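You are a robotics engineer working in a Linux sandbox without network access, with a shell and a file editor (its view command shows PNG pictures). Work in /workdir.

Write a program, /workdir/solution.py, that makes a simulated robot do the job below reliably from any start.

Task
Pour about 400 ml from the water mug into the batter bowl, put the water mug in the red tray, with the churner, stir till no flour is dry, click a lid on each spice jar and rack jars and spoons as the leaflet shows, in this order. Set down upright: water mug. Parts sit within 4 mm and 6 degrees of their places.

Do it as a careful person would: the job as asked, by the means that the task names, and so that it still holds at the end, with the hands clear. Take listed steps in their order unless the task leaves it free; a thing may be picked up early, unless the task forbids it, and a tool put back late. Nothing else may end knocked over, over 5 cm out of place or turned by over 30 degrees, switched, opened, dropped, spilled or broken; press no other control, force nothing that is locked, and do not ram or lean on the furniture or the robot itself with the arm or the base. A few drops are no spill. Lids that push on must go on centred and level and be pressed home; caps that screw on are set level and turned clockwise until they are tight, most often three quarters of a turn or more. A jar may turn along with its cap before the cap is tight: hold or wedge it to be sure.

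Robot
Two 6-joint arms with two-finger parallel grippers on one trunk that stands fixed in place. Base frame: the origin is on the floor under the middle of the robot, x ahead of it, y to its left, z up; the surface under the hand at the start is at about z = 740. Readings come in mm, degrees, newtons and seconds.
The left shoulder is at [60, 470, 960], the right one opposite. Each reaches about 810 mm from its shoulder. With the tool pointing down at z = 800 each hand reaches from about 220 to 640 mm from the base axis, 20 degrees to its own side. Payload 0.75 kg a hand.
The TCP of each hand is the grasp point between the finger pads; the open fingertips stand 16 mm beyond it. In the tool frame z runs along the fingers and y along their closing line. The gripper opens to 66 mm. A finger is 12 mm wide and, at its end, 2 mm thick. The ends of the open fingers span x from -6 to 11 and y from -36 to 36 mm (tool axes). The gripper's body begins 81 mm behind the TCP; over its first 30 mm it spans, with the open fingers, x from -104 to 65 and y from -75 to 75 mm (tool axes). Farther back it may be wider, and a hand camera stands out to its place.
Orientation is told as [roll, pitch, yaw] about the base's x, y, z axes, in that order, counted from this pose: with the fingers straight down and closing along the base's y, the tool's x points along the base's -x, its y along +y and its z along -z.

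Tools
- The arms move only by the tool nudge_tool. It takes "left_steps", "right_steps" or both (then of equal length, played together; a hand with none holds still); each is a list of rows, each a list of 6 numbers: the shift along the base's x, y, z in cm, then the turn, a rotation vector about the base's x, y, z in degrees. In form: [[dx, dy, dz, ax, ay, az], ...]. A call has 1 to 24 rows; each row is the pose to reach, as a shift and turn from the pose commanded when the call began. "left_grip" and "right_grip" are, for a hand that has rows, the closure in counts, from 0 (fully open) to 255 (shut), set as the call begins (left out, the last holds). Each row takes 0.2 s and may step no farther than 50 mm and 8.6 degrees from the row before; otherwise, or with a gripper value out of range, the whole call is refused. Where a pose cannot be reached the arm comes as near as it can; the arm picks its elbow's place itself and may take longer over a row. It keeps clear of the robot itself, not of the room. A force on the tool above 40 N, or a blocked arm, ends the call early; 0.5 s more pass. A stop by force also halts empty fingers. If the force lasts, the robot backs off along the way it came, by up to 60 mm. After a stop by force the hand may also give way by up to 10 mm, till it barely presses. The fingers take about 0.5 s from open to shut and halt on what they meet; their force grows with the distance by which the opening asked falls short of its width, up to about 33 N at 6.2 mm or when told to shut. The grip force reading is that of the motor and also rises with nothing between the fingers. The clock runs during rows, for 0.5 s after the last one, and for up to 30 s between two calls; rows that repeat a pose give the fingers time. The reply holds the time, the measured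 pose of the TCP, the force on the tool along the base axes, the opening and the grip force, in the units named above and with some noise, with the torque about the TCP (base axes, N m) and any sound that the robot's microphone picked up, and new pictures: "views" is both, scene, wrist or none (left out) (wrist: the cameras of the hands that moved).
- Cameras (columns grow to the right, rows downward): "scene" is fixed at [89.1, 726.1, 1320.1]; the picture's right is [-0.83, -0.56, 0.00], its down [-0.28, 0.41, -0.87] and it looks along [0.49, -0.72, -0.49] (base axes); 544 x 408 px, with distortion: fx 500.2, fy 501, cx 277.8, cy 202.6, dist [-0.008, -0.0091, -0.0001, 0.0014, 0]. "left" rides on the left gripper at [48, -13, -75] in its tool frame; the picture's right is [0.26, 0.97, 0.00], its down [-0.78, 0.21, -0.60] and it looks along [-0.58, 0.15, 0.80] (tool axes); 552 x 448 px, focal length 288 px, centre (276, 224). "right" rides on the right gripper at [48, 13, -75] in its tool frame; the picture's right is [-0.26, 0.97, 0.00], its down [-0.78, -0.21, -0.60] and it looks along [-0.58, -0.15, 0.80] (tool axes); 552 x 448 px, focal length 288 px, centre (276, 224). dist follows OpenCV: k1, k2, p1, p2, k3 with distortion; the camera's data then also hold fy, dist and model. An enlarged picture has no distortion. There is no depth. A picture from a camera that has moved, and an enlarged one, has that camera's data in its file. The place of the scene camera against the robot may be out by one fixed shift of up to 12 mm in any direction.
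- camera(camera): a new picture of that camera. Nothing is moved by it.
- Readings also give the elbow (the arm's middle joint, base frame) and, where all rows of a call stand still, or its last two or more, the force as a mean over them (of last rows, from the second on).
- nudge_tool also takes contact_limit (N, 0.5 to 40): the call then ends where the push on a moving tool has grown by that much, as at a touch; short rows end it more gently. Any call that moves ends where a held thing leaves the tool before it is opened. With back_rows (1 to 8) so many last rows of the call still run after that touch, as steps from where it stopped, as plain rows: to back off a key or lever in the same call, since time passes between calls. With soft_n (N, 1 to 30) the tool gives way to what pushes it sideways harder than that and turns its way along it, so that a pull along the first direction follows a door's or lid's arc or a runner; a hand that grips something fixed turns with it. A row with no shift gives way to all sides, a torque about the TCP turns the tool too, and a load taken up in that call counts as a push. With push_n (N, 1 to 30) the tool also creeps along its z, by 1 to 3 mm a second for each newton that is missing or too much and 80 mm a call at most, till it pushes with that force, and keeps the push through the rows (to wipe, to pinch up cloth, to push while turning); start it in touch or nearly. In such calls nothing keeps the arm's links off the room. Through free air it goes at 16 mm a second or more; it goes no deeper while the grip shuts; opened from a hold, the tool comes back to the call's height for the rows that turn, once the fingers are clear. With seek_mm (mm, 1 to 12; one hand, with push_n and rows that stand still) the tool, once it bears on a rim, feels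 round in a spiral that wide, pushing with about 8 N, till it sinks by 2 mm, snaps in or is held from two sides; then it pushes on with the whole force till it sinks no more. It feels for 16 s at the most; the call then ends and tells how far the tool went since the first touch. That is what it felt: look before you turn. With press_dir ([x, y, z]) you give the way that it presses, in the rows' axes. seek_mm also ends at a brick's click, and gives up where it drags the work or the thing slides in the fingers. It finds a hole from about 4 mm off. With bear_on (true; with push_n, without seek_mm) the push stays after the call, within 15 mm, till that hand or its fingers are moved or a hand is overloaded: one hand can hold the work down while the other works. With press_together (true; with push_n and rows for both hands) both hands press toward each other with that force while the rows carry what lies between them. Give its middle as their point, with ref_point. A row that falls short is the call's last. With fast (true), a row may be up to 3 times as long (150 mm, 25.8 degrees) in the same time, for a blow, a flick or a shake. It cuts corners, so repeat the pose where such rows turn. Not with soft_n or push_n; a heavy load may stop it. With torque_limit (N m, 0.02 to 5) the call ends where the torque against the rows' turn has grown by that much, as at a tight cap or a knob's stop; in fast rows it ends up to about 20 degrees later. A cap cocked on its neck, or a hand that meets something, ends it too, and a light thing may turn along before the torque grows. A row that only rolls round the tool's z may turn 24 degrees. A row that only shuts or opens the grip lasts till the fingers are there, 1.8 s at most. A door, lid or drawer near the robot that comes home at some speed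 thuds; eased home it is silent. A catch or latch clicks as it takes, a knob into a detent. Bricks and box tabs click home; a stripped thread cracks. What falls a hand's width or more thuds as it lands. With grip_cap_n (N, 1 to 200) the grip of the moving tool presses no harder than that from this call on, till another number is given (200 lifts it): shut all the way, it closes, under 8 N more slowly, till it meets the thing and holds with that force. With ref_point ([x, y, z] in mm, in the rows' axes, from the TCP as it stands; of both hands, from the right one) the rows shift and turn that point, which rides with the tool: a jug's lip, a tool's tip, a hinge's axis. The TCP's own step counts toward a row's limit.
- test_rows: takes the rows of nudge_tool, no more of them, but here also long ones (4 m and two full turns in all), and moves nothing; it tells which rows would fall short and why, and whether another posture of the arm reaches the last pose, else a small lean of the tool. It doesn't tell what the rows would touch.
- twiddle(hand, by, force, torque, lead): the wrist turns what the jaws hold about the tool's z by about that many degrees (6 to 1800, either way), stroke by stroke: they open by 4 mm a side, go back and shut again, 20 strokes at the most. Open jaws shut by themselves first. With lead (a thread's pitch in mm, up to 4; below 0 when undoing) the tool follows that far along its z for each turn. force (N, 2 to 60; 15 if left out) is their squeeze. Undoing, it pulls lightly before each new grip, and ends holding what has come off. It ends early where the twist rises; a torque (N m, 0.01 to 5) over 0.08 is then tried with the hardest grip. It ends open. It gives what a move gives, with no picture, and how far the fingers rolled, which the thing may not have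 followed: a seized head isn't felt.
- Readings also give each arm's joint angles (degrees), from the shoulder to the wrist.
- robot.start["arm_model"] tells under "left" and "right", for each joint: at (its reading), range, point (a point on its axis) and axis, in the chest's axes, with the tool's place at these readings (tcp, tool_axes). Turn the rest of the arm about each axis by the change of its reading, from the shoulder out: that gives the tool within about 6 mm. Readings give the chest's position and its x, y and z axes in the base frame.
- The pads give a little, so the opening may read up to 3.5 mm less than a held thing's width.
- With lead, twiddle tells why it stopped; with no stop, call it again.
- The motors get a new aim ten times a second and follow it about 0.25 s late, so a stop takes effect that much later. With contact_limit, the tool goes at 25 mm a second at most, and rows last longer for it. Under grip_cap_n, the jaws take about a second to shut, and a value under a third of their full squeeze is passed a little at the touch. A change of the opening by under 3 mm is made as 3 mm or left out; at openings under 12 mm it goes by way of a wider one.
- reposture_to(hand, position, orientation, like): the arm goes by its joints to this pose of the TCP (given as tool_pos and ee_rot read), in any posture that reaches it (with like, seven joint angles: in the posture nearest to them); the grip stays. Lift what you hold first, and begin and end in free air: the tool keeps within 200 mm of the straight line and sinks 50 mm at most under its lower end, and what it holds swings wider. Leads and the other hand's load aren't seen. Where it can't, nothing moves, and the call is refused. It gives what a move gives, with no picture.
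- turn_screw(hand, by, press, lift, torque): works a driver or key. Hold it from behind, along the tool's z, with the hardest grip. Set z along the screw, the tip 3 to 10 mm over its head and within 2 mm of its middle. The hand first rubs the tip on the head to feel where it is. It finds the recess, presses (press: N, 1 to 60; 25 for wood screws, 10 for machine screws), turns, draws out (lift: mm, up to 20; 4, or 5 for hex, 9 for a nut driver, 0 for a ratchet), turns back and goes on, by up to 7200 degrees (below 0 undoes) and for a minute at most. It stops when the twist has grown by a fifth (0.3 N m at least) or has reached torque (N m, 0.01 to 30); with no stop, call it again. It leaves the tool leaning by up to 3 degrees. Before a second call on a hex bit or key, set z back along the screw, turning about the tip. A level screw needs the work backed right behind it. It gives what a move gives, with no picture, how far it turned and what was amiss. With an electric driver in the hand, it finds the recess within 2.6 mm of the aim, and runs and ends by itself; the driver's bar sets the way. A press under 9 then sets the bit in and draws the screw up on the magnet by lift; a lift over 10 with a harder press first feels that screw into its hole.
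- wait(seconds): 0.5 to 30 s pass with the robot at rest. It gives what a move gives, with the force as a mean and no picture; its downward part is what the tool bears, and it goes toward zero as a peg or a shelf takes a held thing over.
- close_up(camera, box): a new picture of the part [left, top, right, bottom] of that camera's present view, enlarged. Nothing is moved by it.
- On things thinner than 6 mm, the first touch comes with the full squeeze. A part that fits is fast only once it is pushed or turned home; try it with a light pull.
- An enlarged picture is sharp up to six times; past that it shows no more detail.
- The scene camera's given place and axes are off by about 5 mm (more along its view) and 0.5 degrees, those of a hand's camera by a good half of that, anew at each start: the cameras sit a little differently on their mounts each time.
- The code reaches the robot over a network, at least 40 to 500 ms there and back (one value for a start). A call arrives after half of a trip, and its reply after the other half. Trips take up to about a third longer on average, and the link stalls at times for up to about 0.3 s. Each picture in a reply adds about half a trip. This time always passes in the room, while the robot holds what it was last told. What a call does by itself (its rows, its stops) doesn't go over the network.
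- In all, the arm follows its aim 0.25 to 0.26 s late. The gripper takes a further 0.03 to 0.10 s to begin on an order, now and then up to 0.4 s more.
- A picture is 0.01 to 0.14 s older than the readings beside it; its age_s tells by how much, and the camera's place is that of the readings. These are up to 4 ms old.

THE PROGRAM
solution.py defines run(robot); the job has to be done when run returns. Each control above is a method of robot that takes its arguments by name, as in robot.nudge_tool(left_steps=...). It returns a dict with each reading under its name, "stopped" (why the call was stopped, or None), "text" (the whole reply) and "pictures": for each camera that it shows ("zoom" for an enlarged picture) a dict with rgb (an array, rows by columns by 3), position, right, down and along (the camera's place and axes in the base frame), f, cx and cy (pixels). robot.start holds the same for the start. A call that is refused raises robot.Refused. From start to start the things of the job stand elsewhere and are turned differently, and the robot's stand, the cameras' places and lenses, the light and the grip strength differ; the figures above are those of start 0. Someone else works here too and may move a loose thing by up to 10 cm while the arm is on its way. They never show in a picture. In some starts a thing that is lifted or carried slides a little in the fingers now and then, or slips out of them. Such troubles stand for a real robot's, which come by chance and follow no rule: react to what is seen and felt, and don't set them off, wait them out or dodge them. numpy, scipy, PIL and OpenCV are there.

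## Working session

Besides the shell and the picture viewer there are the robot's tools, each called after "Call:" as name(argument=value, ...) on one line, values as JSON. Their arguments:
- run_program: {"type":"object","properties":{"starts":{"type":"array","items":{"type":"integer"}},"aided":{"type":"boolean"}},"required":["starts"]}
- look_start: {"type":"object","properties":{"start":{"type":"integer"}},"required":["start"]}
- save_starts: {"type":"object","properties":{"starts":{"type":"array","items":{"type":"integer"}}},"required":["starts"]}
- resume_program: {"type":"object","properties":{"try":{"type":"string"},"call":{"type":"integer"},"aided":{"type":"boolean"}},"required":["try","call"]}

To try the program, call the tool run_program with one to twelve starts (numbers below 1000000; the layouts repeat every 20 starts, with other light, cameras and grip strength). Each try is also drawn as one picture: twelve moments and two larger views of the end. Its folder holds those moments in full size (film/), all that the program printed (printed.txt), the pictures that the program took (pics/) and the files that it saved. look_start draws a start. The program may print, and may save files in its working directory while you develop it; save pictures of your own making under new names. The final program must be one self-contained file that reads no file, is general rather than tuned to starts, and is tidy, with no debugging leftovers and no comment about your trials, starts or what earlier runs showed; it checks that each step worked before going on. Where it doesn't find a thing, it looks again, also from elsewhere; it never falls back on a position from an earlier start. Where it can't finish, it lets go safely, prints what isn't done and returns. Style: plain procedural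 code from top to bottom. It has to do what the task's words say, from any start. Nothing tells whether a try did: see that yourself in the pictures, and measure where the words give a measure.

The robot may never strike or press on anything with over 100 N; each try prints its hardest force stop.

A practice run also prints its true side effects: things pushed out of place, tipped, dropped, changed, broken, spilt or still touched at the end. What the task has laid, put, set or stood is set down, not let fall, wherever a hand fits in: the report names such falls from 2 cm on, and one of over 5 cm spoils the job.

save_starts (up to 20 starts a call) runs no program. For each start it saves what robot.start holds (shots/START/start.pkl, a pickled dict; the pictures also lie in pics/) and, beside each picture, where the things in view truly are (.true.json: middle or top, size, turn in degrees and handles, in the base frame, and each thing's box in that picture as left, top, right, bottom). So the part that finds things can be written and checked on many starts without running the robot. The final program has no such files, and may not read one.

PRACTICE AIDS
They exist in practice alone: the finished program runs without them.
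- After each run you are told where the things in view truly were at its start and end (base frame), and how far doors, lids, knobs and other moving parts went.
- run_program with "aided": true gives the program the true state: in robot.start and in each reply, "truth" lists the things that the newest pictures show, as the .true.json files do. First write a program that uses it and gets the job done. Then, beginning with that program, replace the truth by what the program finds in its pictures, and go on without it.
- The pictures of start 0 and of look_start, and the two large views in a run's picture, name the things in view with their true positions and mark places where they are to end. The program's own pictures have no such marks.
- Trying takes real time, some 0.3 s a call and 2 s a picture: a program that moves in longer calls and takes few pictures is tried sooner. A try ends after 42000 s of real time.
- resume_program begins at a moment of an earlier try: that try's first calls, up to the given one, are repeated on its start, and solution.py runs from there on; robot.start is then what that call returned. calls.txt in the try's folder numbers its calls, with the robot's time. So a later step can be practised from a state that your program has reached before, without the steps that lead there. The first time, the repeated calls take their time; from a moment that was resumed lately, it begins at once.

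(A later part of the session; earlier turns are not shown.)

Call:
run_program(starts=[180,200,186,206,182,183,184,187,192,193,195,199])

```text
start 180: the program ran to its end; ended at 703 s after 318 calls; force stops 0; side effects: none; picture: runs/032_start180/film.png
truly, at the start (base frame, mm): water mug middle [539.0, 286.0, 805.0], turned 109.0 degrees; batter bowl middle [640.0, 100.0, 780.0], turned -92.0 degrees; mug tray top [734.0, 280.0, 745.0], turned -86.0 degrees; churner middle [455.0, 146.0, 756.0], turned -1.0 degrees; teak spice rack middle [688.0, -177.0, 754.0], turned -92.0 degrees; turmeric jar middle [459.0, -82.0, 769.0], turned -33.0 degrees; chilli jar middle [315.0, -185.0, 769.0], turned -129.0 degrees; mustard jar middle [545.0, -298.0, 769.0], turned -46.0 degrees; salt jar middle [547.0, -162.0, 769.0], turned -137.0 degrees; cumin jar middle [460.0, -318.0, 769.0], turned 82.0 degrees; coriander jar middle [373.0, -276.0, 769.0], turned 89.0 degrees; tasting spoon middle [772.0, -436.0, 758.0], turned -78.0 degrees; tasting spoon middle [684.0, -482.0, 758.0], turned -104.0 degrees; steel jar lid middle [376.0, 252.0, 747.0], turned 15.0 degrees; steel jar lid middle [561.0, -58.0, 747.0], turned -102.0 degrees; steel jar lid middle [347.0, 90.0, 747.0], turned 167.0 degrees
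truly, at the end (base frame, mm): water mug middle [539.0, 286.0, 805.0], turned 109.0 degrees; batter bowl middle [640.0, 100.0, 780.0], turned -92.0 degrees; mug tray top [734.0, 280.0, 745.0], turned -86.0 degrees; churner middle [456.0, 147.0, 756.0], turned 0.0 degrees; teak spice rack middle [655.0, -192.0, 754.0], turned -83.0 degrees; salt jar middle [613.0, -77.0, 783.0], turned -141.0 degrees; cumin jar middle [621.0, -140.0, 783.0], turned 108.0 degrees; coriander jar middle [628.0, -204.0, 783.0], turned 113.0 degrees; steel jar lid middle [688.0, -133.0, 808.0], turned -41.0 degrees; steel jar lid middle [680.0, -69.0, 808.0], turned -72.0 degrees; steel jar lid middle [613.0, -77.0, 808.0], turned 129.0 degrees; steel jar lid middle [628.0, -204.0, 808.0], turned -4.0 degrees; steel jar lid middle [696.0, -196.0, 808.0], turned -152.0 degrees; steel jar lid middle [621.0, -140.0, 808.0], turned 91.0 degrees
All done.

start 200: the program ran to its end; ended at 738 s after 352 calls; force stops 0; side effects: tasting spoon is still touched; tasting spoon does not stay where it was left; picture: runs/032_start200/film.png
truly, at the start (base frame, mm): water mug middle [539.0, 286.0, 805.0], turned 109.0 degrees; batter bowl middle [640.0, 100.0, 780.0], turned -92.0 degrees; mug tray top [734.0, 280.0, 745.0], turned -86.0 degrees; churner middle [455.0, 146.0, 756.0], turned -1.0 degrees; teak spice rack middle [688.0, -177.0, 754.0], turned -92.0 degrees; turmeric jar middle [459.0, -82.0, 769.0], turned -33.0 degrees; chilli jar middle [315.0, -185.0, 769.0], turned -129.0 degrees; mustard jar middle [545.0, -298.0, 769.0], turned -46.0 degrees; salt jar middle [547.0, -162.0, 769.0], turned -137.0 degrees; cumin jar middle [460.0, -318.0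, 769.0], turned 82.0 degrees; coriander jar middle [373.0, -276.0, 769.0], turned 89.0 degrees; tasting spoon middle [772.0, -436.0, 758.0], turned -78.0 degrees; tasting spoon middle [684.0, -482.0, 758.0], turned -104.0 degrees; steel jar lid middle [376.0, 252.0, 747.0], turned 15.0 degrees; steel jar lid middle [561.0, -58.0, 747.0], turned -102.0 degrees; steel jar lid middle [347.0, 90.0, 747.0], turned 167.0 degrees
truly, at the end (base frame, mm): water mug middle [539.0, 286.0, 805.0], turned 109.0 degrees; batter bowl middle [640.0, 100.0, 780.0], turned -92.0 degrees; mug tray top [734.0, 280.0, 745.0], turned -86.0 degrees; churner middle [456.0, 148.0, 756.0], turned -1.0 degrees; teak spice rack middle [653.0, -192.0, 754.0], turned -83.0 degrees; chilli jar middle [686.0, -132.0, 783.0], turned -141.0 degrees; mustard jar middle [694.0, -196.0, 783.0], turned 38.0 degrees; salt jar middle [611.0, -77.0, 783.0], turned -116.0 degrees; cumin jar middle [619.0, -141.0, 783.0], turned 108.0 degrees; coriander jar middle [627.0, -204.0, 783.0], turned 113.0 degrees; tasting spoon middle [661.0, -267.0, 772.0], turned -172.0 degrees; tasting spoon middle [578.0, -514.0, 777.0], turned -86.0 degrees; steel jar lid middle [611.0, -77.0, 808.0], turned -26.0 degrees; steel jar lid middle [678.0, -69.0, 808.0], turned -69.0 degrees; steel jar lid middle [686.0, -132.0, 808.0], turned 137.0 degrees; steel jar lid middle [627.0, -204.0, 808.0], turned -4.0 degrees
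Not done: rack spoon 1; take the hands away.

start 186: the program ran to its end; ended at 714 s after 344 calls; force stops 0; side effects: none; picture: runs/032_start186/film.png
truly, at the start (base frame, mm): water mug middle [466.0, 435.0, 805.0], turned 74.0 degrees; batter bowl middle [673.0, 148.0, 780.0], turned -83.0 degrees; mug tray top [680.0, 334.0, 745.0], turned -84.0 degrees; churner middle [441.0, 163.0, 756.0], turned 3.0 degrees; teak spice rack middle [669.0, -143.0, 754.0], turned -90.0 degrees; turmeric jar middle [297.0, -296.0, 769.0], turned -66.0 degrees; chilli jar middle [346.0, 114.0, 769.0], turned -40.0 degrees; mustard jar middle [550.0, -386.0, 769.0], turned 149.0 degrees; salt jar middle [524.0, -157.0, 769.0], turned -151.0 degrees; cumin jar middle [314.0, -117.0, 769.0], turned -115.0 degrees; coriander jar middle [521.0, 67.0, 769.0], turned 93.0 degrees; tasting spoon middle [742.0, -396.0, 758.0], turned -70.0 degrees; tasting spoon middle [640.0, -406.0, 758.0], turned -96.0 degrees; steel jar lid middle [537.0, -299.0, 747.0], turned -26.0 degrees; steel jar lid middle [362.0, -32.0, 747.0], turned 98.0 degrees; steel jar lid middle [461.0, -44.0, 747.0], turned 43.0 degrees
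truly, at the end (base frame, mm): water mug middle [466.0, 435.0, 805.0], turned 74.0 degrees; batter bowl middle [673.0, 148.0, 780.0], turned -83.0 degrees; mug tray top [680.0, 334.0, 745.0], turned -84.0 degrees; churner middle [442.0, 165.0, 756.0], turned 4.0 degrees; teak spice rack middle [636.0, -161.0, 754.0], turned -81.0 degrees; turmeric jar middle [658.0, -37.0, 783.0], turned -51.0 degrees; chilli jar middle [667.0, -100.0, 783.0], turned -57.0 degrees; mustard jar middle [678.0, -163.0, 783.0], turned -170.0 degrees; salt jar middle [591.0, -47.0, 783.0], turned -154.0 degrees; cumin jar middle [601.0, -111.0, 783.0], turned -131.0 degrees; coriander jar middle [611.0, -174.0, 783.0], turned 47.0 degrees; tasting spoon middle [656.0, -288.0, 772.0], turned -172.0 degrees; tasting spoon middle [647.0, -234.0, 772.0], turned -174.0 degrees; steel jar lid middle [678.0, -163.0, 808.0], turned 4.0 degrees; steel jar lid middle [611.0, -174.0, 808.0], turned 83.0 degrees; steel jar lid middle [601.0, -111.0, 808.0], turned 35.0 degrees
All done.

start 206: the program ran to its end; ended at 642 s after 301 calls; force stops 0; side effects: none; picture: runs/032_start206/film.png
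truly, at the start (base frame, mm): water mug middle [466.0, 435.0, 805.0], turned 74.0 degrees; batter bowl middle [673.0, 148.0, 780.0], turned -83.0 degrees; mug tray top [680.0, 334.0, 745.0], turned -84.0 degrees; churner middle [441.0, 163.0, 756.0], turned 3.0 degrees; teak spice rack middle [669.0, -143.0, 754.0], turned -90.0 degrees; turmeric jar middle [297.0, -296.0, 769.0], turned -66.0 degrees; chilli jar middle [346.0, 114.0, 769.0], turned -40.0 degrees; mustard jar middle [550.0, -386.0, 769.0], turned 149.0 degrees; salt jar middle [524.0, -157.0, 769.0], turned -151.0 degrees; cumin jar middle [314.0, -117.0, 769.0], turned -115.0 degrees; coriander jar middle [521.0, 67.0, 769.0], turned 93.0 degrees; tasting spoon middle [742.0, -396.0, 758.0], turned -70.0 degrees; tasting spoon middle [640.0, -406.0, 758.0], turned -96.0 degrees; steel jar lid middle [537.0, -299.0, 747.0], turned -26.0 degrees; steel jar lid middle [362.0, -32.0, 747.0], turned 98.0 degrees; steel jar lid middle [461.0, -44.0, 747.0], turned 43.0 degrees
truly, at the end (base frame, mm): water mug middle [466.0, 435.0, 805.0], turned 74.0 degrees; batter bowl middle [673.0, 148.0, 780.0], turned -83.0 degrees; mug tray top [680.0, 334.0, 745.0], turned -84.0 degrees; churner middle [440.0, 162.0, 756.0], turned 4.0 degrees; teak spice rack middle [638.0, -160.0, 754.0], turned -82.0 degrees; turmeric jar middle [661.0, -37.0, 783.0], turned -77.0 degrees; chilli jar middle [670.0, -100.0, 783.0], turned -65.0 degrees; mustard jar middle [679.0, -164.0, 783.0], turned -171.0 degrees; salt jar middle [594.0, -46.0, 783.0], turned -145.0 degrees; cumin jar middle [603.0, -110.0, 783.0], turned -121.0 degrees; coriander jar middle [612.0, -173.0, 783.0], turned 48.0 degrees; tasting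 spoon middle [657.0, -286.0, 772.0], turned -172.0 degrees; tasting spoon middle [649.0, -233.0, 772.0], turned -173.0 degrees; steel jar lid middle [594.0, -46.0, 808.0], turned -7.0 degrees; steel jar lid middle [612.0, -173.0, 808.0], turned 56.0 degrees; steel jar lid middle [670.0, -100.0, 808.0], turned 34.0 degrees
All done.

start 182: the program ran to its end; ended at 632 s after 299 calls; force stops 0; side effects: none; picture: runs/032_start182/film.png
truly, at the start (base frame, mm): water mug middle [475.0, 293.0, 805.0], turned -175.0 degrees; batter bowl middle [630.0, 55.0, 780.0], turned -90.0 degrees; mug tray top [641.0, 250.0, 745.0], turned -66.0 degrees; churner middle [455.0, 106.0, 756.0], turned -2.0 degrees; teak spice rack middle [703.0, -225.0, 754.0], turned -88.0 degrees; turmeric jar middle [391.0, -20.0, 769.0], turned -102.0 degrees; chilli jar middle [367.0, 143.0, 769.0], turned -148.0 degrees; mustard jar middle [311.0, -187.0, 769.0], turned 9.0 degrees; salt jar middle [564.0, -271.0, 769.0], turned 11.0 degrees; cumin jar middle [738.0, -559.0, 769.0], turned 167.0 degrees; coriander jar middle [519.0, 190.0, 769.0], turned -74.0 degrees; tasting spoon middle [385.0, -357.0, 758.0], turned -171.0 degrees; tasting spoon middle [599.0, -542.0, 758.0], turned -91.0 degrees; steel jar lid middle [544.0, -81.0, 747.0], turned 103.0 degrees; steel jar lid middle [567.0, -168.0, 747.0], turned 97.0 degrees; steel jar lid middle [551.0, -387.0, 747.0], turned -78.0 degrees
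truly, at the end (base frame, mm): water mug middle [475.0, 293.0, 805.0], turned -175.0 degrees; batter bowl middle [630.0, 55.0, 780.0], turned -90.0 degrees; churner middle [454.0, 111.0, 756.0], turned 0.0 degrees; teak spice rack middle [674.0, -235.0, 754.0], turned -81.0 degrees; mustard jar middle [715.0, -237.0, 783.0], turned 6.0 degrees; salt jar middle [627.0, -123.0, 783.0], turned 21.0 degrees; cumin jar middle [638.0, -185.0, 783.0], turned -135.0 degrees; coriander jar middle [648.0, -248.0, 783.0], turned 171.0 degrees; tasting spoon middle [647.0, -318.0, 772.0], turned -175.0 degrees; tasting spoon middle [695.0, -361.0, 772.0], turned -169.0 degrees; steel jar lid middle [694.0, -111.0, 808.0], turned 20.0 degrees; steel jar lid middle [704.0, -174.0, 808.0], turned 107.0 degrees; steel jar lid middle [627.0, -123.0, 808.0], turned -56.0 degrees; steel jar lid middle [715.0, -237.0, 808.0], turned -126.0 degrees; steel jar lid middle [648.0, -248.0, 808.0], turned -100.0 degrees; steel jar lid middle [638.0, -185.0, 808.0], turned 142.0 degrees
Not done: rack spoon 1.

start 183: the program ran to its end; ended at 706 s after 292 calls; force stops 0; side effects: none; picture: runs/032_start183/film.png
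truly, at the start (base frame, mm): water mug middle [497.0, 390.0, 805.0], turned 115.0 degrees; batter bowl middle [637.0, 202.0, 780.0], turned -176.0 degrees; mug tray top [751.0, 379.0, 745.0], turned -88.0 degrees; churner middle [405.0, 246.0, 756.0], turned -1.0 degrees; teak spice rack middle [632.0, -90.0, 754.0], turned -88.0 degrees; turmeric jar middle [507.0, -93.0, 769.0], turned -70.0 degrees; chilli jar middle [489.0, 117.0, 769.0], turned 177.0 degrees; mustard jar middle [451.0, -18.0, 769.0], turned -175.0 degrees; salt jar middle [339.0, 31.0, 769.0], turned 99.0 degrees; cumin jar middle [511.0, -167.0, 769.0], turned 18.0 degrees; coriander jar middle [330.0, 193.0, 769.0], turned -17.0 degrees; tasting spoon middle [695.0, -350.0, 758.0], turned -98.0 degrees; tasting spoon middle [604.0, -344.0, 758.0], turned -109.0 degrees; steel jar lid middle [424.0, 55.0, 747.0], turned -92.0 degrees; steel jar lid middle [305.0, -225.0, 747.0], turned 17.0 degrees; steel jar lid middle [235.0, 54.0, 747.0], turned -147.0 degrees
truly, at the end (base frame, mm): water mug middle [497.0, 390.0, 805.0], turned 115.0 degrees; batter bowl middle [637.0, 202.0, 780.0], turned -176.0 degrees; mug tray top [751.0, 379.0, 745.0], turned -88.0 degrees; churner middle [406.0, 246.0, 756.0], turned -1.0 degrees; teak spice rack middle [601.0, -110.0, 754.0], turned -79.0 degrees; turmeric jar middle [619.0, 14.0, 783.0], turned -95.0 degrees; chilli jar middle [631.0, -49.0, 783.0], turned 174.0 degrees; mustard jar middle [643.0, -112.0, 783.0], turned 177.0 degrees; cumin jar middle [564.0, -61.0, 783.0], turned 36.0 degrees; coriander jar middle [576.0, -124.0, 783.0], turned -51.0 degrees; tasting spoon middle [626.0, -235.0, 772.0], turned -169.0 degrees; tasting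 spoon middle [615.0, -185.0, 772.0], turned -167.0 degrees; steel jar lid middle [619.0, 14.0, 808.0], turned -11.0 degrees; steel jar lid middle [576.0, -124.0, 808.0], turned -95.0 degrees; steel jar lid middle [564.0, -61.0, 808.0], turned -122.0 degrees; steel jar lid middle [631.0, -49.0, 808.0], turned -169.0 degrees
All done.

start 184: the program ran to its end; ended at 502 s after 246 calls; force stops 0; side effects: none; picture: runs/032_start184/film.png
truly, at the start (base frame, mm): water mug middle [464.0, 339.0, 805.0], turned -172.0 degrees; batter bowl middle [553.0, 109.0, 780.0], turned -87.0 degrees; mug tray top [667.0, 327.0, 745.0], turned -80.0 degrees; churner middle [405.0, 146.0, 756.0], turned -1.0 degrees; teak spice rack middle [637.0, -169.0, 754.0], turned -94.0 degrees; turmeric jar middle [486.0, -285.0, 769.0], turned -118.0 degrees; chilli jar middle [405.0, -283.0, 769.0], turned -146.0 degrees; mustard jar middle [436.0, -365.0, 769.0], turned -110.0 degrees; salt jar middle [500.0, -155.0, 769.0], turned -151.0 degrees; cumin jar middle [364.0, -516.0, 769.0], turned -37.0 degrees; coriander jar middle [418.0, -106.0, 769.0], turned 131.0 degrees; tasting spoon middle [651.0, -429.0, 758.0], turned -92.0 degrees; tasting spoon middle [573.0, -434.0, 758.0], turned -84.0 degrees; steel jar lid middle [413.0, -9.0, 747.0], turned -88.0 degrees; steel jar lid middle [241.0, -202.0, 747.0], turned -165.0 degrees; steel jar lid middle [302.0, 69.0, 747.0], turned 28.0 degrees
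truly, at the end (base frame, mm): water mug middle [464.0, 339.0, 805.0], turned -172.0 degrees; batter bowl middle [553.0, 109.0, 780.0], turned -87.0 degrees; mug tray top [667.0, 327.0, 745.0], turned -80.0 degrees; churner middle [407.0, 145.0, 756.0], turned 0.0 degrees; teak spice rack middle [622.0, -176.0, 754.0], turned -95.0 degrees; turmeric jar middle [672.0, -61.0, 783.0], turned -109.0 degrees; chilli jar middle [667.0, -125.0, 783.0], turned -140.0 degrees; mustard jar middle [662.0, -189.0, 783.0], turned -94.0 degrees; salt jar middle [604.0, -56.0, 783.0], turned -141.0 degrees; cumin jar middle [599.0, -119.0, 783.0], turned 20.0 degrees; coriander jar middle [594.0, -183.0, 783.0], turned 119.0 degrees; tasting spoon middle [612.0, -305.0, 772.0], turned 176.0 degrees; tasting spoon middle [618.0, -251.0, 772.0], turned 174.0 degrees; steel jar lid middle [594.0, -183.0, 808.0], turned -108.0 degrees; steel jar lid middle [672.0, -61.0, 808.0], turned -157.0 degrees; steel jar lid middle [599.0, -119.0, 808.0], turned 11.0 degrees
All done.

start 187: the program ran to its end; ended at 665 s after 324 calls; force stops 0; side effects: none; picture: runs/032_start187/film.png
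truly, at the start (base frame, mm): water mug middle [501.0, 367.0, 805.0], turned -84.0 degrees; batter bowl middle [604.0, 107.0, 780.0], turned -98.0 degrees; mug tray top [691.0, 313.0, 745.0], turned -87.0 degrees; churner middle [383.0, 139.0, 756.0], turned 4.0 degrees; teak spice rack middle [620.0, -179.0, 754.0], turned -90.0 degrees; turmeric jar middle [484.0, -315.0, 769.0], turned 178.0 degrees; chilli jar middle [445.0, -83.0, 769.0], turned -78.0 degrees; mustard jar middle [518.0, -385.0, 769.0], turned 163.0 degrees; salt jar middle [612.0, -394.0, 769.0], turned -70.0 degrees; cumin jar middle [279.0, -38.0, 769.0], turned 77.0 degrees; coriander jar middle [312.0, 42.0, 769.0], turned -66.0 degrees; tasting spoon middle [651.0, -507.0, 758.0], turned -16.0 degrees; tasting spoon middle [481.0, -516.0, 758.0], turned -145.0 degrees; steel jar lid middle [306.0, -124.0, 747.0], turned -106.0 degrees; steel jar lid middle [481.0, -177.0, 747.0], turned -127.0 degrees; steel jar lid middle [302.0, -212.0, 747.0], turned 1.0 degrees
truly, at the end (base frame, mm): water mug middle [501.0, 367.0, 805.0], turned -84.0 degrees; batter bowl middle [604.0, 107.0, 780.0], turned -98.0 degrees; churner middle [382.0, 141.0, 756.0], turned 5.0 degrees; teak spice rack middle [620.0, -179.0, 754.0], turned -90.0 degrees; turmeric jar middle [660.0, -60.0, 783.0], turned -167.0 degrees; chilli jar middle [660.0, -124.0, 783.0], turned -83.0 degrees; mustard jar middle [660.0, -188.0, 783.0], turned -172.0 degrees; salt jar middle [592.0, -60.0, 783.0], turned -40.0 degrees; cumin jar middle [592.0, -124.0, 783.0], turned 47.0 degrees; coriander jar middle [592.0, -188.0, 783.0], turned -86.0 degrees; tasting spoon middle [621.0, -310.0, 772.0], turned -179.0 degrees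; tasting spoon middle [620.0, -254.0, 772.0], turned 180.0 degrees; steel jar lid middle [592.0, -188.0, 808.0], turned -116.0 degrees; steel jar lid middle [660.0, -124.0, 808.0], turned -123.0 degrees; steel jar lid middle [592.0, -124.0, 808.0], turned -12.0 degrees; steel jar lid middle [660.0, -60.0, 808.0], turned 149.0 degrees
All done.

start 192: the program ran to its end; ended at 690 s after 309 calls; force stops 0; side effects: none; picture: runs/032_start192/film.png
truly, at the start (base frame, mm): water mug middle [479.0, 354.0, 805.0], turned -89.0 degrees; batter bowl middle [576.0, 152.0, 780.0], turned -98.0 degrees; mug tray top [619.0, 378.0, 745.0], turned -93.0 degrees; churner middle [405.0, 196.0, 756.0], turned -1.0 degrees; teak spice rack middle [649.0, -130.0, 754.0], turned -91.0 degrees; turmeric jar middle [374.0, -440.0, 769.0], turned 155.0 degrees; chilli jar middle [308.0, -55.0, 769.0], turned -71.0 degrees; mustard jar middle [481.0, -250.0, 769.0], turned -165.0 degrees; salt jar middle [307.0, 114.0, 769.0], turned -127.0 degrees; cumin jar middle [405.0, 35.0, 769.0], turned -95.0 degrees; coriander jar middle [498.0, -84.0, 769.0], turned -107.0 degrees; tasting spoon middle [684.0, -397.0, 758.0], turned 54.0 degrees; tasting spoon middle [576.0, -367.0, 758.0], turned 100.0 degrees; steel jar lid middle [327.0, 227.0, 747.0], turned -178.0 degrees; steel jar lid middle [408.0, -136.0, 747.0], turned -70.0 degrees; steel jar lid middle [401.0, -222.0, 747.0], turned 156.0 degrees
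truly, at the end (base frame, mm): water mug middle [479.0, 354.0, 805.0], turned -89.0 degrees; batter bowl middle [576.0, 152.0, 780.0], turned -98.0 degrees; mug tray top [619.0, 378.0, 745.0], turned -93.0 degrees; churner middle [407.0, 195.0, 756.0], turned 0.0 degrees; teak spice rack middle [620.0, -147.0, 754.0], turned -83.0 degrees; turmeric jar middle [645.0, -24.0, 783.0], turned -158.0 degrees; chilli jar middle [654.0, -87.0, 783.0], turned -77.0 degrees; mustard jar middle [661.0, -151.0, 783.0], turned -156.0 degrees; salt jar middle [579.0, -32.0, 783.0], turned -139.0 degrees; cumin jar middle [586.0, -95.0, 783.0], turned -99.0 degrees; coriander jar middle [594.0, -159.0, 783.0], turned -107.0 degrees; tasting spoon middle [636.0, -274.0, 772.0], turned -173.0 degrees; tasting spoon middle [629.0, -221.0, 772.0], turned -174.0 degrees; steel jar lid middle [645.0, -24.0, 808.0], turned 151.0 degrees; steel jar lid middle [586.0, -95.0, 808.0], turned -62.0 degrees; steel jar lid middle [594.0, -159.0, 808.0], turned 162.0 degrees
All done.

start 193: the program ran to its end; ended at 575 s after 282 calls; force stops 0; side effects: none; picture: runs/032_start193/film.png
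truly, at the start (base frame, mm): water mug middle [478.0, 358.0, 805.0], turned 141.0 degrees; batter bowl middle [581.0, 117.0, 780.0], turned -89.0 degrees; mug tray top [686.0, 310.0, 745.0], turned -106.0 degrees; churner middle [417.0, 118.0, 756.0], turned -8.0 degrees; teak spice rack middle [651.0, -163.0, 754.0], turned -88.0 degrees; turmeric jar middle [305.0, -355.0, 769.0], turned 46.0 degrees; chilli jar middle [513.0, -71.0, 769.0], turned -4.0 degrees; mustard jar middle [328.0, -476.0, 769.0], turned 103.0 degrees; salt jar middle [441.0, -53.0, 769.0], turned 117.0 degrees; cumin jar middle [476.0, -401.0, 769.0], turned 173.0 degrees; coriander jar middle [351.0, -267.0, 769.0], turned -18.0 degrees; tasting spoon middle [707.0, -430.0, 758.0], turned -90.0 degrees; tasting spoon middle [436.0, -493.0, 758.0], turned 33.0 degrees; steel jar lid middle [292.0, 16.0, 747.0], turned 28.0 degrees; steel jar lid middle [480.0, -168.0, 747.0], turned 55.0 degrees; steel jar lid middle [357.0, -71.0, 747.0], turned -47.0 degrees
truly, at the end (base frame, mm): water mug middle [478.0, 358.0, 805.0], turned 141.0 degrees; batter bowl middle [581.0, 117.0, 780.0], turned -89.0 degrees; churner middle [423.0, 116.0, 756.0], turned -7.0 degrees; teak spice rack middle [631.0, -175.0, 754.0], turned -89.0 degrees; turmeric jar middle [668.0, -55.0, 783.0], turned 32.0 degrees; chilli jar middle [669.0, -119.0, 783.0], turned 9.0 degrees; mustard jar middle [671.0, -183.0, 783.0], turned 74.0 degrees; salt jar middle [600.0, -56.0, 783.0], turned 107.0 degrees; cumin jar middle [601.0, -121.0, 783.0], turned -155.0 degrees; coriander jar middle [603.0, -184.0, 783.0], turned -19.0 degrees; tasting spoon middle [636.0, -303.0, 772.0], turned 178.0 degrees;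 tasting spoon middle [634.0, -251.0, 772.0], turned -179.0 degrees; steel jar lid middle [668.0, -55.0, 808.0], turned -25.0 degrees; steel jar lid middle [669.0, -119.0, 808.0], turned 65.0 degrees; steel jar lid middle [600.0, -56.0, 808.0], turned -63.0 degrees; steel jar lid middle [603.0, -184.0, 808.0], turned -112.0 degrees
All done.

start 195: the program ran to its end; ended at 678 s after 369 calls; force stops 0; side effects: none; picture: runs/032_start195/film.png
truly, at the start (base frame, mm): water mug middle [519.0, 510.0, 805.0], turned -176.0 degrees; batter bowl middle [615.0, 210.0, 780.0], turned -97.0 degrees; mug tray top [678.0, 404.0, 745.0], turned -92.0 degrees; churner middle [440.0, 274.0, 756.0], turned -3.0 degrees; teak spice rack middle [608.0, -70.0, 754.0], turned -92.0 degrees; turmeric jar middle [275.0, -353.0, 769.0], turned 85.0 degrees; chilli jar middle [320.0, -42.0, 769.0], turned -151.0 degrees; mustard jar middle [513.0, -449.0, 769.0], turned 148.0 degrees; salt jar middle [649.0, -333.0, 769.0], turned -161.0 degrees; cumin jar middle [420.0, -111.0, 769.0], turned 8.0 degrees; coriander jar middle [376.0, 44.0, 769.0], turned 92.0 degrees; tasting spoon middle [748.0, -425.0, 758.0], turned -154.0 degrees; tasting spoon middle [569.0, -342.0, 758.0], turned -77.0 degrees; steel jar lid middle [331.0, 397.0, 747.0], turned 14.0 degrees; steel jar lid middle [417.0, -196.0, 747.0], turned -88.0 degrees; steel jar lid middle [346.0, 130.0, 747.0], turned -156.0 degrees
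truly, at the end (base frame, mm): water mug middle [519.0, 510.0, 805.0], turned -176.0 degrees; batter bowl middle [615.0, 210.0, 780.0], turned -97.0 degrees; mug tray top [678.0, 404.0, 745.0], turned -92.0 degrees; churner middle [444.0, 273.0, 756.0], turned -4.0 degrees; teak spice rack middle [577.0, -95.0, 754.0], turned -85.0 degrees; turmeric jar middle [608.0, 27.0, 783.0], turned 99.0 degrees; chilli jar middle [613.0, -37.0, 783.0], turned -172.0 degrees; mustard jar middle [619.0, -101.0, 783.0], turned 179.0 degrees; salt jar middle [540.0, 22.0, 783.0], turned -144.0 degrees; cumin jar middle [546.0, -42.0, 783.0], turned 5.0 degrees; coriander jar middle [551.0, -106.0, 783.0], turned 75.0 degrees; tasting spoon middle [589.0, -222.0, 772.0], turned -176.0 degrees; tasting spoon middle [582.0, -171.0, 772.0], turned -174.0 degrees; steel jar lid middle [613.0, -37.0, 808.0], turned -61.0 degrees; steel jar lid middle [608.0, 27.0, 808.0], turned -102.0 degrees; steel jar lid middle [540.0, 22.0, 808.0], turned 51.0 degrees
All done.

start 199: the program ran to its end; ended at 554 s after 264 calls; force stops 0; side effects: none; picture: runs/032_start199/film.png
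truly, at the start (base frame, mm): water mug middle [545.0, 292.0, 805.0], turned 120.0 degrees; batter bowl middle [585.0, 101.0, 780.0], turned -4.0 degrees; mug tray top [742.0, 318.0, 745.0], turned -61.0 degrees; churner middle [427.0, 183.0, 756.0], turned -2.0 degrees; teak spice rack middle [694.0, -182.0, 754.0], turned -84.0 degrees; turmeric jar middle [335.0, -322.0, 769.0], turned 71.0 degrees; chilli jar middle [327.0, -139.0, 769.0], turned -7.0 degrees; mustard jar middle [351.0, -502.0, 769.0], turned 96.0 degrees; salt jar middle [568.0, -203.0, 769.0], turned -87.0 degrees; cumin jar middle [550.0, -324.0, 769.0], turned -163.0 degrees; coriander jar middle [356.0, 180.0, 769.0], turned 80.0 degrees; tasting spoon middle [511.0, -536.0, 758.0], turned -85.0 degrees; tasting spoon middle [621.0, -473.0, 758.0], turned -85.0 degrees; steel jar lid middle [313.0, -15.0, 747.0], turned 164.0 degrees; steel jar lid middle [473.0, -100.0, 747.0], turned -75.0 degrees; steel jar lid middle [397.0, -146.0, 747.0], turned -94.0 degrees
truly, at the end (base frame, mm): water mug middle [545.0, 292.0, 805.0], turned 120.0 degrees; batter bowl middle [585.0, 101.0, 780.0], turned -4.0 degrees; mug tray top [742.0, 318.0, 745.0], turned -61.0 degrees; churner middle [427.0, 183.0, 756.0], turned -1.0 degrees; teak spice rack middle [663.0, -195.0, 754.0], turned -75.0 degrees; tasting spoon middle [682.0, -266.0, 772.0], turned -165.0 degrees; tasting spoon middle [695.0, -320.0, 772.0], turned -164.0 degrees; steel jar lid middle [671.0, -70.0, 808.0], turned 129.0 degrees; steel jar lid middle [638.0, -211.0, 808.0], turned -71.0 degrees; steel jar lid middle [688.0, -132.0, 808.0], turned -88.0 degrees; steel jar lid middle [606.0, -87.0, 808.0], turned 59.0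 degrees; steel jar lid middle [622.0, -149.0, 808.0], turned -5.0 degrees; steel jar lid middle [704.0, -194.0, 808.0], turned -130.0 degrees
All done.
```

```bash
cd /workdir; python tools/stats.py 032 | cut -c1-220 | tail -13; grep '!!!' runs/032_*/dbg.txt | cut -c6-170 | grep -v 'All done'
```

```text
180 | +bS +S +bS +S +bS +bS | + + + + + + | t0 280  stir 52 back 17 close 125 rack 116 spoon 108 away 3 = 423 tr 1 [318] !!! All done.
182 | +S ----+S +S +S +S +S | + + -+ + + + | t0 252  stir 45 back 16 close 108 rack 124 spoon 81 away 3 = 379 tr 10 [299] !!! Not done: rack spoon 1.
183 | +S +S +S +S +S +S | + + + + + + | t0 325  stir 50 back 17 close 112 rack 133 spoon 64 away 3 = 380 tr 0 [292] !!! All done.
184 | +S +S +S +bS +S +S | + + + + + + | t0 162  stir 44 back 14 close 97 rack 108 spoon 72 away 2 = 339 tr 0 [246] !!! All done.
186 | ---+bS +S +S +S +S +bS | + -+ + + ------+ + | t0 304  stir 46 back 17 close 126 rack 160 spoon 55 away 3 = 409 tr 0 [344] !!! All done.
187 | +S +S +S +S +S +S | --+ ------+ ---------+ + + + | t0 171  stir 51 back 17 close 111 rack 250 spoon 58 away 3 = 493 tr 1 [324] !!! All done.
192 | +S +S +S +S +bS +bS | + + -+ ---+ + + | t0 244  stir 51 back 19 close 129 rack 153 spoon 87 away 3 = 445 tr 1 [309] !!! All done.
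193 | +S +S +S +S +S +S | + + --------+ + + + | t0 184  stir 48 back 17 close 98 rack 152 spoon 68 away 3 = 390 tr 1 [282] !!! All done.
195 | +S +S +b -+S +S +bS | + + ------------+ + -+ + | t0 221  stir 44 back 15 close 101 rack 196 spoon 96 away 3 = 457 tr 2 [369] !!! All done.
199 | +S +S +S +S +bS +S | ------+ + + + + + | t0 186  stir 41 back 15 close 102 rack 150 spoon 54 away 3 = 367 tr 0 [264] !!! All done.
200 | +bS +bS +bS +bS +bS +bS | + + + -+ -+ + | t0 284  stir 50 back 17 close 144 rack 129 spoon 102 away 9 = 453 tr 13 done: rack spoon 1; take the hands away.
206 | +S +S +S +S +S +S | + + + + + + | t0 284  stir 46 back 17 close 94 rack 143 spoon 53 away 3 = 357 tr 1 [301] !!! All done.
032_start180/dbg.txt:[279] !!! While trying to rack spoon 2: the right arm was stopped: stopped in row 5 (right hand): the held thing left the tool; the commanded po
032_start182/dbg.txt:[277] !!! While trying to rack spoon 1: the right arm was stopped: stopped in row 4 (right hand): the held thing left the tool; the commanded po
032_start182/dbg.txt:[282] !!! While trying to rack spoon 1: no hand can bring the spoon 1 to its place.
032_start182/dbg.txt:[282] !!! While trying to rack spoon 1: no hand can bring the spoon 1 to its place.
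032_start182/dbg.txt:[282] !!! While trying to rack spoon 1: no hand can bring the spoon 1 to its place.
032_start182/dbg.txt:[282] !!! While trying to rack spoon 1: no hand can bring the spoon 1 to its place.
032_start182/dbg.txt:[282] !!! While trying to rack spoon 1: no hand can bring the spoon 1 to its place.
032_start182/dbg.txt:[282] !!! While trying to rack spoon 1: no hand can bring the spoon 1 to its place.
032_start182/dbg.txt:[282] !!! While trying to rack spoon 1: no hand can bring the spoon 1 to its place.
032_start182/dbg.txt:[282] !!! While trying to rack spoon 1: no hand can bring the spoon 1 to its place.
032_start182/dbg.txt:[282] !!! While trying to rack spoon 1: no hand can bring the spoon 1 to its place.
032_start182/dbg.txt:[299] !!! Not done: rack spoon 1.
032_start187/dbg.txt:[233] !!! While trying to rack the mustard jar: the rack is not where it was.
032_start192/dbg.txt:[295] !!! While trying to rack spoon 1: spoon 1 is off the middle of its slot.
032_start193/dbg.txt:[256] !!! While trying to rack spoon 2: spoon 2 is off the middle of its slot.
032_start195/dbg.txt:[239] !!! While trying to rack the mustard jar: the rack is not where it was.
032_start195/dbg.txt:[353] !!! While trying to rack spoon 2: spoon 2 is off the middle of its slot.
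032_start200/dbg.txt:[340] !!! While trying to rack spoon 1: the spoon 1 has slipped.
032_start200/dbg.txt:[341] !!! While trying to rack spoon 1: the spoon 1 has slipped.
032_start200/dbg.txt:[342] !!! While trying to rack spoon 1: the spoon 1 has slipped.
032_start200/dbg.txt:[343] !!! While trying to rack spoon 1: the spoon 1 has slipped.
032_start200/dbg.txt:[344] !!! While trying to rack spoon 1: the spoon 1 has slipped.
032_start200/dbg.txt:[345] !!! While trying to rack spoon 1: the spoon 1 has slipped.
032_start200/dbg.txt:[346] !!! While trying to rack spoon 1: the spoon 1 has slipped.
032_start200/dbg.txt:[347] !!! While trying to rack spoon 1: the spoon 1 has slipped.
032_start200/dbg.txt:[348] !!! While trying to rack spoon 1: the spoon 1 has slipped.
032_start200/dbg.txt:[349] !!! While trying to rack spoon 1: the spoon 1 has slipped.
032_start200/dbg.txt:[350] !!! While trying to take the hands away: the spoon 1 has slipped.
032_start200/dbg.txt:[351] !!! While trying to take the hands away: the spoon 1 has slipped.
032_start200/dbg.txt:[352] !!! While trying to take the hands away: the spoon 1 has slipped.
032_start200/dbg.txt:[352] !!! Not done: rack spoon 1; take the hands away.
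032_start206/dbg.txt:[52] !!! While trying to bring spoon 2 within reach: the spoon 1 is not where it was.
```

```bash
cd /workdir; awk '/===== rack spoon/{f=1} f' runs/032_start200/dbg.txt | cut -c1-170 | tr -s ' ' | head -110
```

```text
[294] ===== rack spoon 2 sim 626.5 cpu 57.7 wall 13.7
[294] GRIP spoon 2 r tilt15 sw155 c1.6 r605
[295] sight spoon 2 match 0.98 shown 1.00 [ 1.1 -0.4 0.1] [-0. -0. -0.1] d 197.0
[295] seen True spoon 2 [ 663.9 -419.6] -20.1 jump 0.8 
[296] sight spoon 2 match 0.94 shown 0.73 [ 1.4 -0.4 -0.5] [ 0. -0. 0.1] d 152.0
[297] settle [0.7 0.3 1.4] 0 [0.7 0.3 1.4]
[298] settle [1.1 0.3 1.7] 0 [1.1 0.3 1.7]
[300] gap 18.5 off [-4.9 0.1 0.4] [-11.2 -1.2 1.5]
[300] PUT spoon 2 r tilt15 sw0 c0.0 r509
[303] settle [ 2.7 -1.5 -1.4] 2 [-1.1 -1.1 -2.1]
[306] lower (7, 3, -0.5) [ 1.2 1.1 10.9 -0. 0.2] -> [-0.5 0.1 0.2 0.2 -0. ] [-5.1 2.1 3.4]
[307] GRIP spoon 2 r tilt20 sw0 c0.0 r509
[308] sight spoon 2 match 1.00 shown 1.00 [ 2.4 -0.7 0. ] [ 0. 0. -1.1] d 262.5
[308] seen True spoon 2 [ 553.4 -589.1] 165.4 jump 2.4 
[309] sight spoon 2 match 1.00 shown 0.75 [-0.1 -0.3 0.2] [ 0. -0. 0.3] d 153.1
[312] settle [-1.6 -0.2 -2.3] 2 [ 1.5 0.5 -0.3]
[314] settle [ 1.8 0.5 -0.2] 1 [-0.2 0. -0.8]
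[316] gap 18.9 off [-2.2 0.1 0.9] [ 3. -1.5 0.1]
[317] sight rack match 1.00 shown 0.36 [-0.3 0. -0.2] [ 0. -0. 0.2] d 327.7
[317] seen True rack [ 656.6 -194.9] -83.3 jump 0.1 
[317] PUT spoon 2 r tilt20 sw-11 c1.5 r637
[320] settle [-0.3 -0.9 -3.1] 2 [-0.2 -0.8 -1.8]
[323] lower (7, 3, -0.5) [ 0.1 0.9 11.2 -0.1 0.1] -> [ 1.8 -1.1 -0.9 -0.5 -0. ] [-2.5 -1.4 2.6]
[324] settle [ -2.3 2.2 -13.7] 1 [0.3 0. 1.2]
[327] lower (7, 3, -0.5) [-0.2 -0.1 14.2 -0.1 0.1] -> [ 0.8 -0.3 -1.7 0. 0.2] [0.4 0.7 3.5]
[329] sight spoon 2 match 1.00 shown 0.89 [ 0.6 0.3 -0.5] [-0. -0. 1.4] d 195.0
[329] seen True spoon 2 [ 664.7 -269.8] -171.8 jump 1.1 
[329] ===== rack spoon 1 sim 686.7 cpu 59.0 wall 14.8
[329] GRIP spoon 1 r tilt10 sw-6 c0.0 r611
[330] sight spoon 1 match 1.00 shown 0.98 [ 0.1 0. -0. ] [ 0. 0. -0.2] d 261.8
[330] seen True spoon 1 [ 670.8 -476.7] 172.5 jump 0.2 
[331] sight spoon 1 match 1.00 shown 0.77 [-0. -0. -0.3] [ 0. -0. 0.3] d 153.6
[335] settle [-1.3 -0.6 -2.3] 3 [-0.3 -0. -1.3]
[336] settle [-0.7 -0.1 -1.3] 0 [-0.7 -0.1 -1.3]
[338] gap 17.5 off [-4. -0.1 -1.1] [-5.6 0.7 1.5]
[339] sight rack match 1.00 shown 0.40 [-0.2 0.4 -0.5] [-0. -0. 0.1] d 320.9
[339] seen True rack [ 656.8 -194.9] -83.3 jump 0.3 
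[339] PUT spoon 1 r tilt10 sw-6 c1.4 r629
[340] !!! While trying to rack spoon 1: the spoon 1 has slipped.
[340] PUT spoon 1 r tilt10 sw-6 c0.0 r610
[341] !!! While trying to rack spoon 1: the spoon 1 has slipped.
[341] PUT spoon 1 r tilt10 sw-6 c0.0 r610
[342] !!! While trying to rack spoon 1: the spoon 1 has slipped.
[342] PUT spoon 1 r tilt10 sw-45 c0.3 r521
[343] !!! While trying to rack spoon 1: the spoon 1 has slipped.
[343] PUT spoon 1 r tilt10 sw-45 c0.3 r521
[344] !!! While trying to rack spoon 1: the spoon 1 has slipped.
[344] PUT spoon 1 r tilt10 sw-45 c0.3 r521
[345] !!! While trying to rack spoon 1: the spoon 1 has slipped.
[345] PUT spoon 1 r tilt10 sw45 c0.3 r521
[346] !!! While trying to rack spoon 1: the spoon 1 has slipped.
[346] PUT spoon 1 r tilt10 sw45 c0.3 r521
[347] !!! While trying to rack spoon 1: the spoon 1 has slipped.
[347] PUT spoon 1 r tilt10 sw45 c0.3 r521
[348] !!! While trying to rack spoon 1: the spoon 1 has slipped.
[348] PUT spoon 1 r tilt10 sw-90 c0.8 r521
[349] !!! While trying to rack spoon 1: the spoon 1 has slipped.
[349] ===== take the hands away sim 728.8 cpu 59.6 wall 15.6
[349] PUT spoon 1 r tilt10 sw-90 c0.8 r521
[350] !!! While trying to take the hands away: the spoon 1 has slipped.
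[350] PUT spoon 1 r tilt10 sw-90 c0.8 r521
[351] !!! While trying to take the hands away: the spoon 1 has slipped.
[351] PUT spoon 1 r tilt10 sw90 c0.8 r521
[352] !!! While trying to take the hands away: the spoon 1 has slipped.
[352] !!! Not done: rack spoon 1; take the hands away.
[352] END sim 737.8 cpu 59.6
```

```bash
cd /workdir; awk '/===== rack spoon/{f=1} f' runs/032_start182/dbg.txt | cut -c1-170 | tr -s ' ' | head -110
```

```text
[265] ===== rack spoon 1 sim 547.5 cpu 51.4 wall 12.7
[265] GRIP spoon 1 r tilt20 sw-9 c3.8 r349
[266] sight spoon 1 match 0.97 shown 0.91 [ 0. -0.1 -0.2] [-0. -0. 0.1] d 197.1
[266] seen True spoon 1 [ 390.9 -356.4] -170.7 jump 0.1 
[267] sight spoon 1 match 1.00 shown 0.73 [-0.1 -0.1 -0.4] [-0. -0. 0.2] d 155.8
[271] settle [ 1.1 -1. -0.6] 3 [ 1.2 -0.7 1.9]
[273] settle [ 1.7 -1. 2.4] 1 [ 0.5 -0.1 0.1]
[275] gap 19.4 off [-1.4 -0.1 0.1] [-0.2 -0.2 0.7]
[276] sight rack match 0.97 shown 0.32 [-0.7 -0.1 -0.6] [ 0. -0. 0.2] d 287.6
[276] seen True rack [ 679.4 -233.1] -80.4 jump 0.4 
[276] PUT spoon 1 r tilt20 sw-4 c0.7 r652
[277] TEXT stopped in row 4 (right hand): the held thing left the tool; the commanded pose is now the measured one
[277] !!! While trying to rack spoon 1: the right arm was stopped: stopped in row 4 (right hand): the held thing left the tool; the commanded pose is now the measured one
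[282] FIND 3 []
[282] !!! While trying to rack spoon 1: no hand can bring the spoon 1 to its place.
[282] !!! While trying to rack spoon 1: no hand can bring the spoon 1 to its place.
[282] !!! While trying to rack spoon 1: no hand can bring the spoon 1 to its place.
[282] !!! While trying to rack spoon 1: no hand can bring the spoon 1 to its place.
[282] !!! While trying to rack spoon 1: no hand can bring the spoon 1 to its place.
[282] !!! While trying to rack spoon 1: no hand can bring the spoon 1 to its place.
[282] !!! While trying to rack spoon 1: no hand can bring the spoon 1 to its place.
[282] !!! While trying to rack spoon 1: no hand can bring the spoon 1 to its place.
[282] !!! While trying to rack spoon 1: no hand can bring the spoon 1 to its place.
[282] ===== rack spoon 2 sim 578.2 cpu 75.4 wall 13.6
[282] GRIP spoon 2 r tilt20 sw97 c1.0 r550
[283] sight spoon 2 match 1.00 shown 0.93 [ 2.3 0.8 -0.9] [ 0. -0. -1.6] d 199.3
[283] seen True spoon 2 [ 606.4 -543.1] -91.0 jump 2.8 
[284] sight spoon 2 match 1.00 shown 0.73 [-1. -0.2 -1. ] [ 0. -0. 0.5] d 160.5
[286] settle [0.6 0.9 2.6] 1 [0.2 1. 0.2]
[287] settle [0.6 0.5 0.5] 0 [0.6 0.5 0.5]
[289] gap 18.2 off [-1.4 0. 0.2] [-1. -0.2 1.3]
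[290] sight rack match 1.00 shown 0.38 [-0.1 0.3 -0.7] [ 0. -0. 0.] d 285.6
[290] seen True rack [ 679.5 -233.3] -80.5 jump 0.3 
[290] PUT spoon 2 r tilt20 sw0 c0.4 r650
[293] settle [-0.8 -2.8 -1. ] 2 [-0.7 -0.3 -0.5]
[296] lower (7, 3, -0.5) [ 0.8 0.3 12.4 -0.2 0. ] -> [-0.7 -0.5 0.6 0.2 -0.2] [ 1.6 -0.6 2.4]
[298] sight spoon 2 match 1.00 shown 0.93 [ 0.4 0.5 -0.1] [-0. 0. 2.] d 219.0
[298] seen True spoon 2 [ 700.9 -359.5] -168.2 jump 0.7 
[298] ===== take the hands away sim 628.9 cpu 76.0 wall 14.3
[299] !!! Not done: rack spoon 1.
[299] END sim 632.2 cpu 76.0
```

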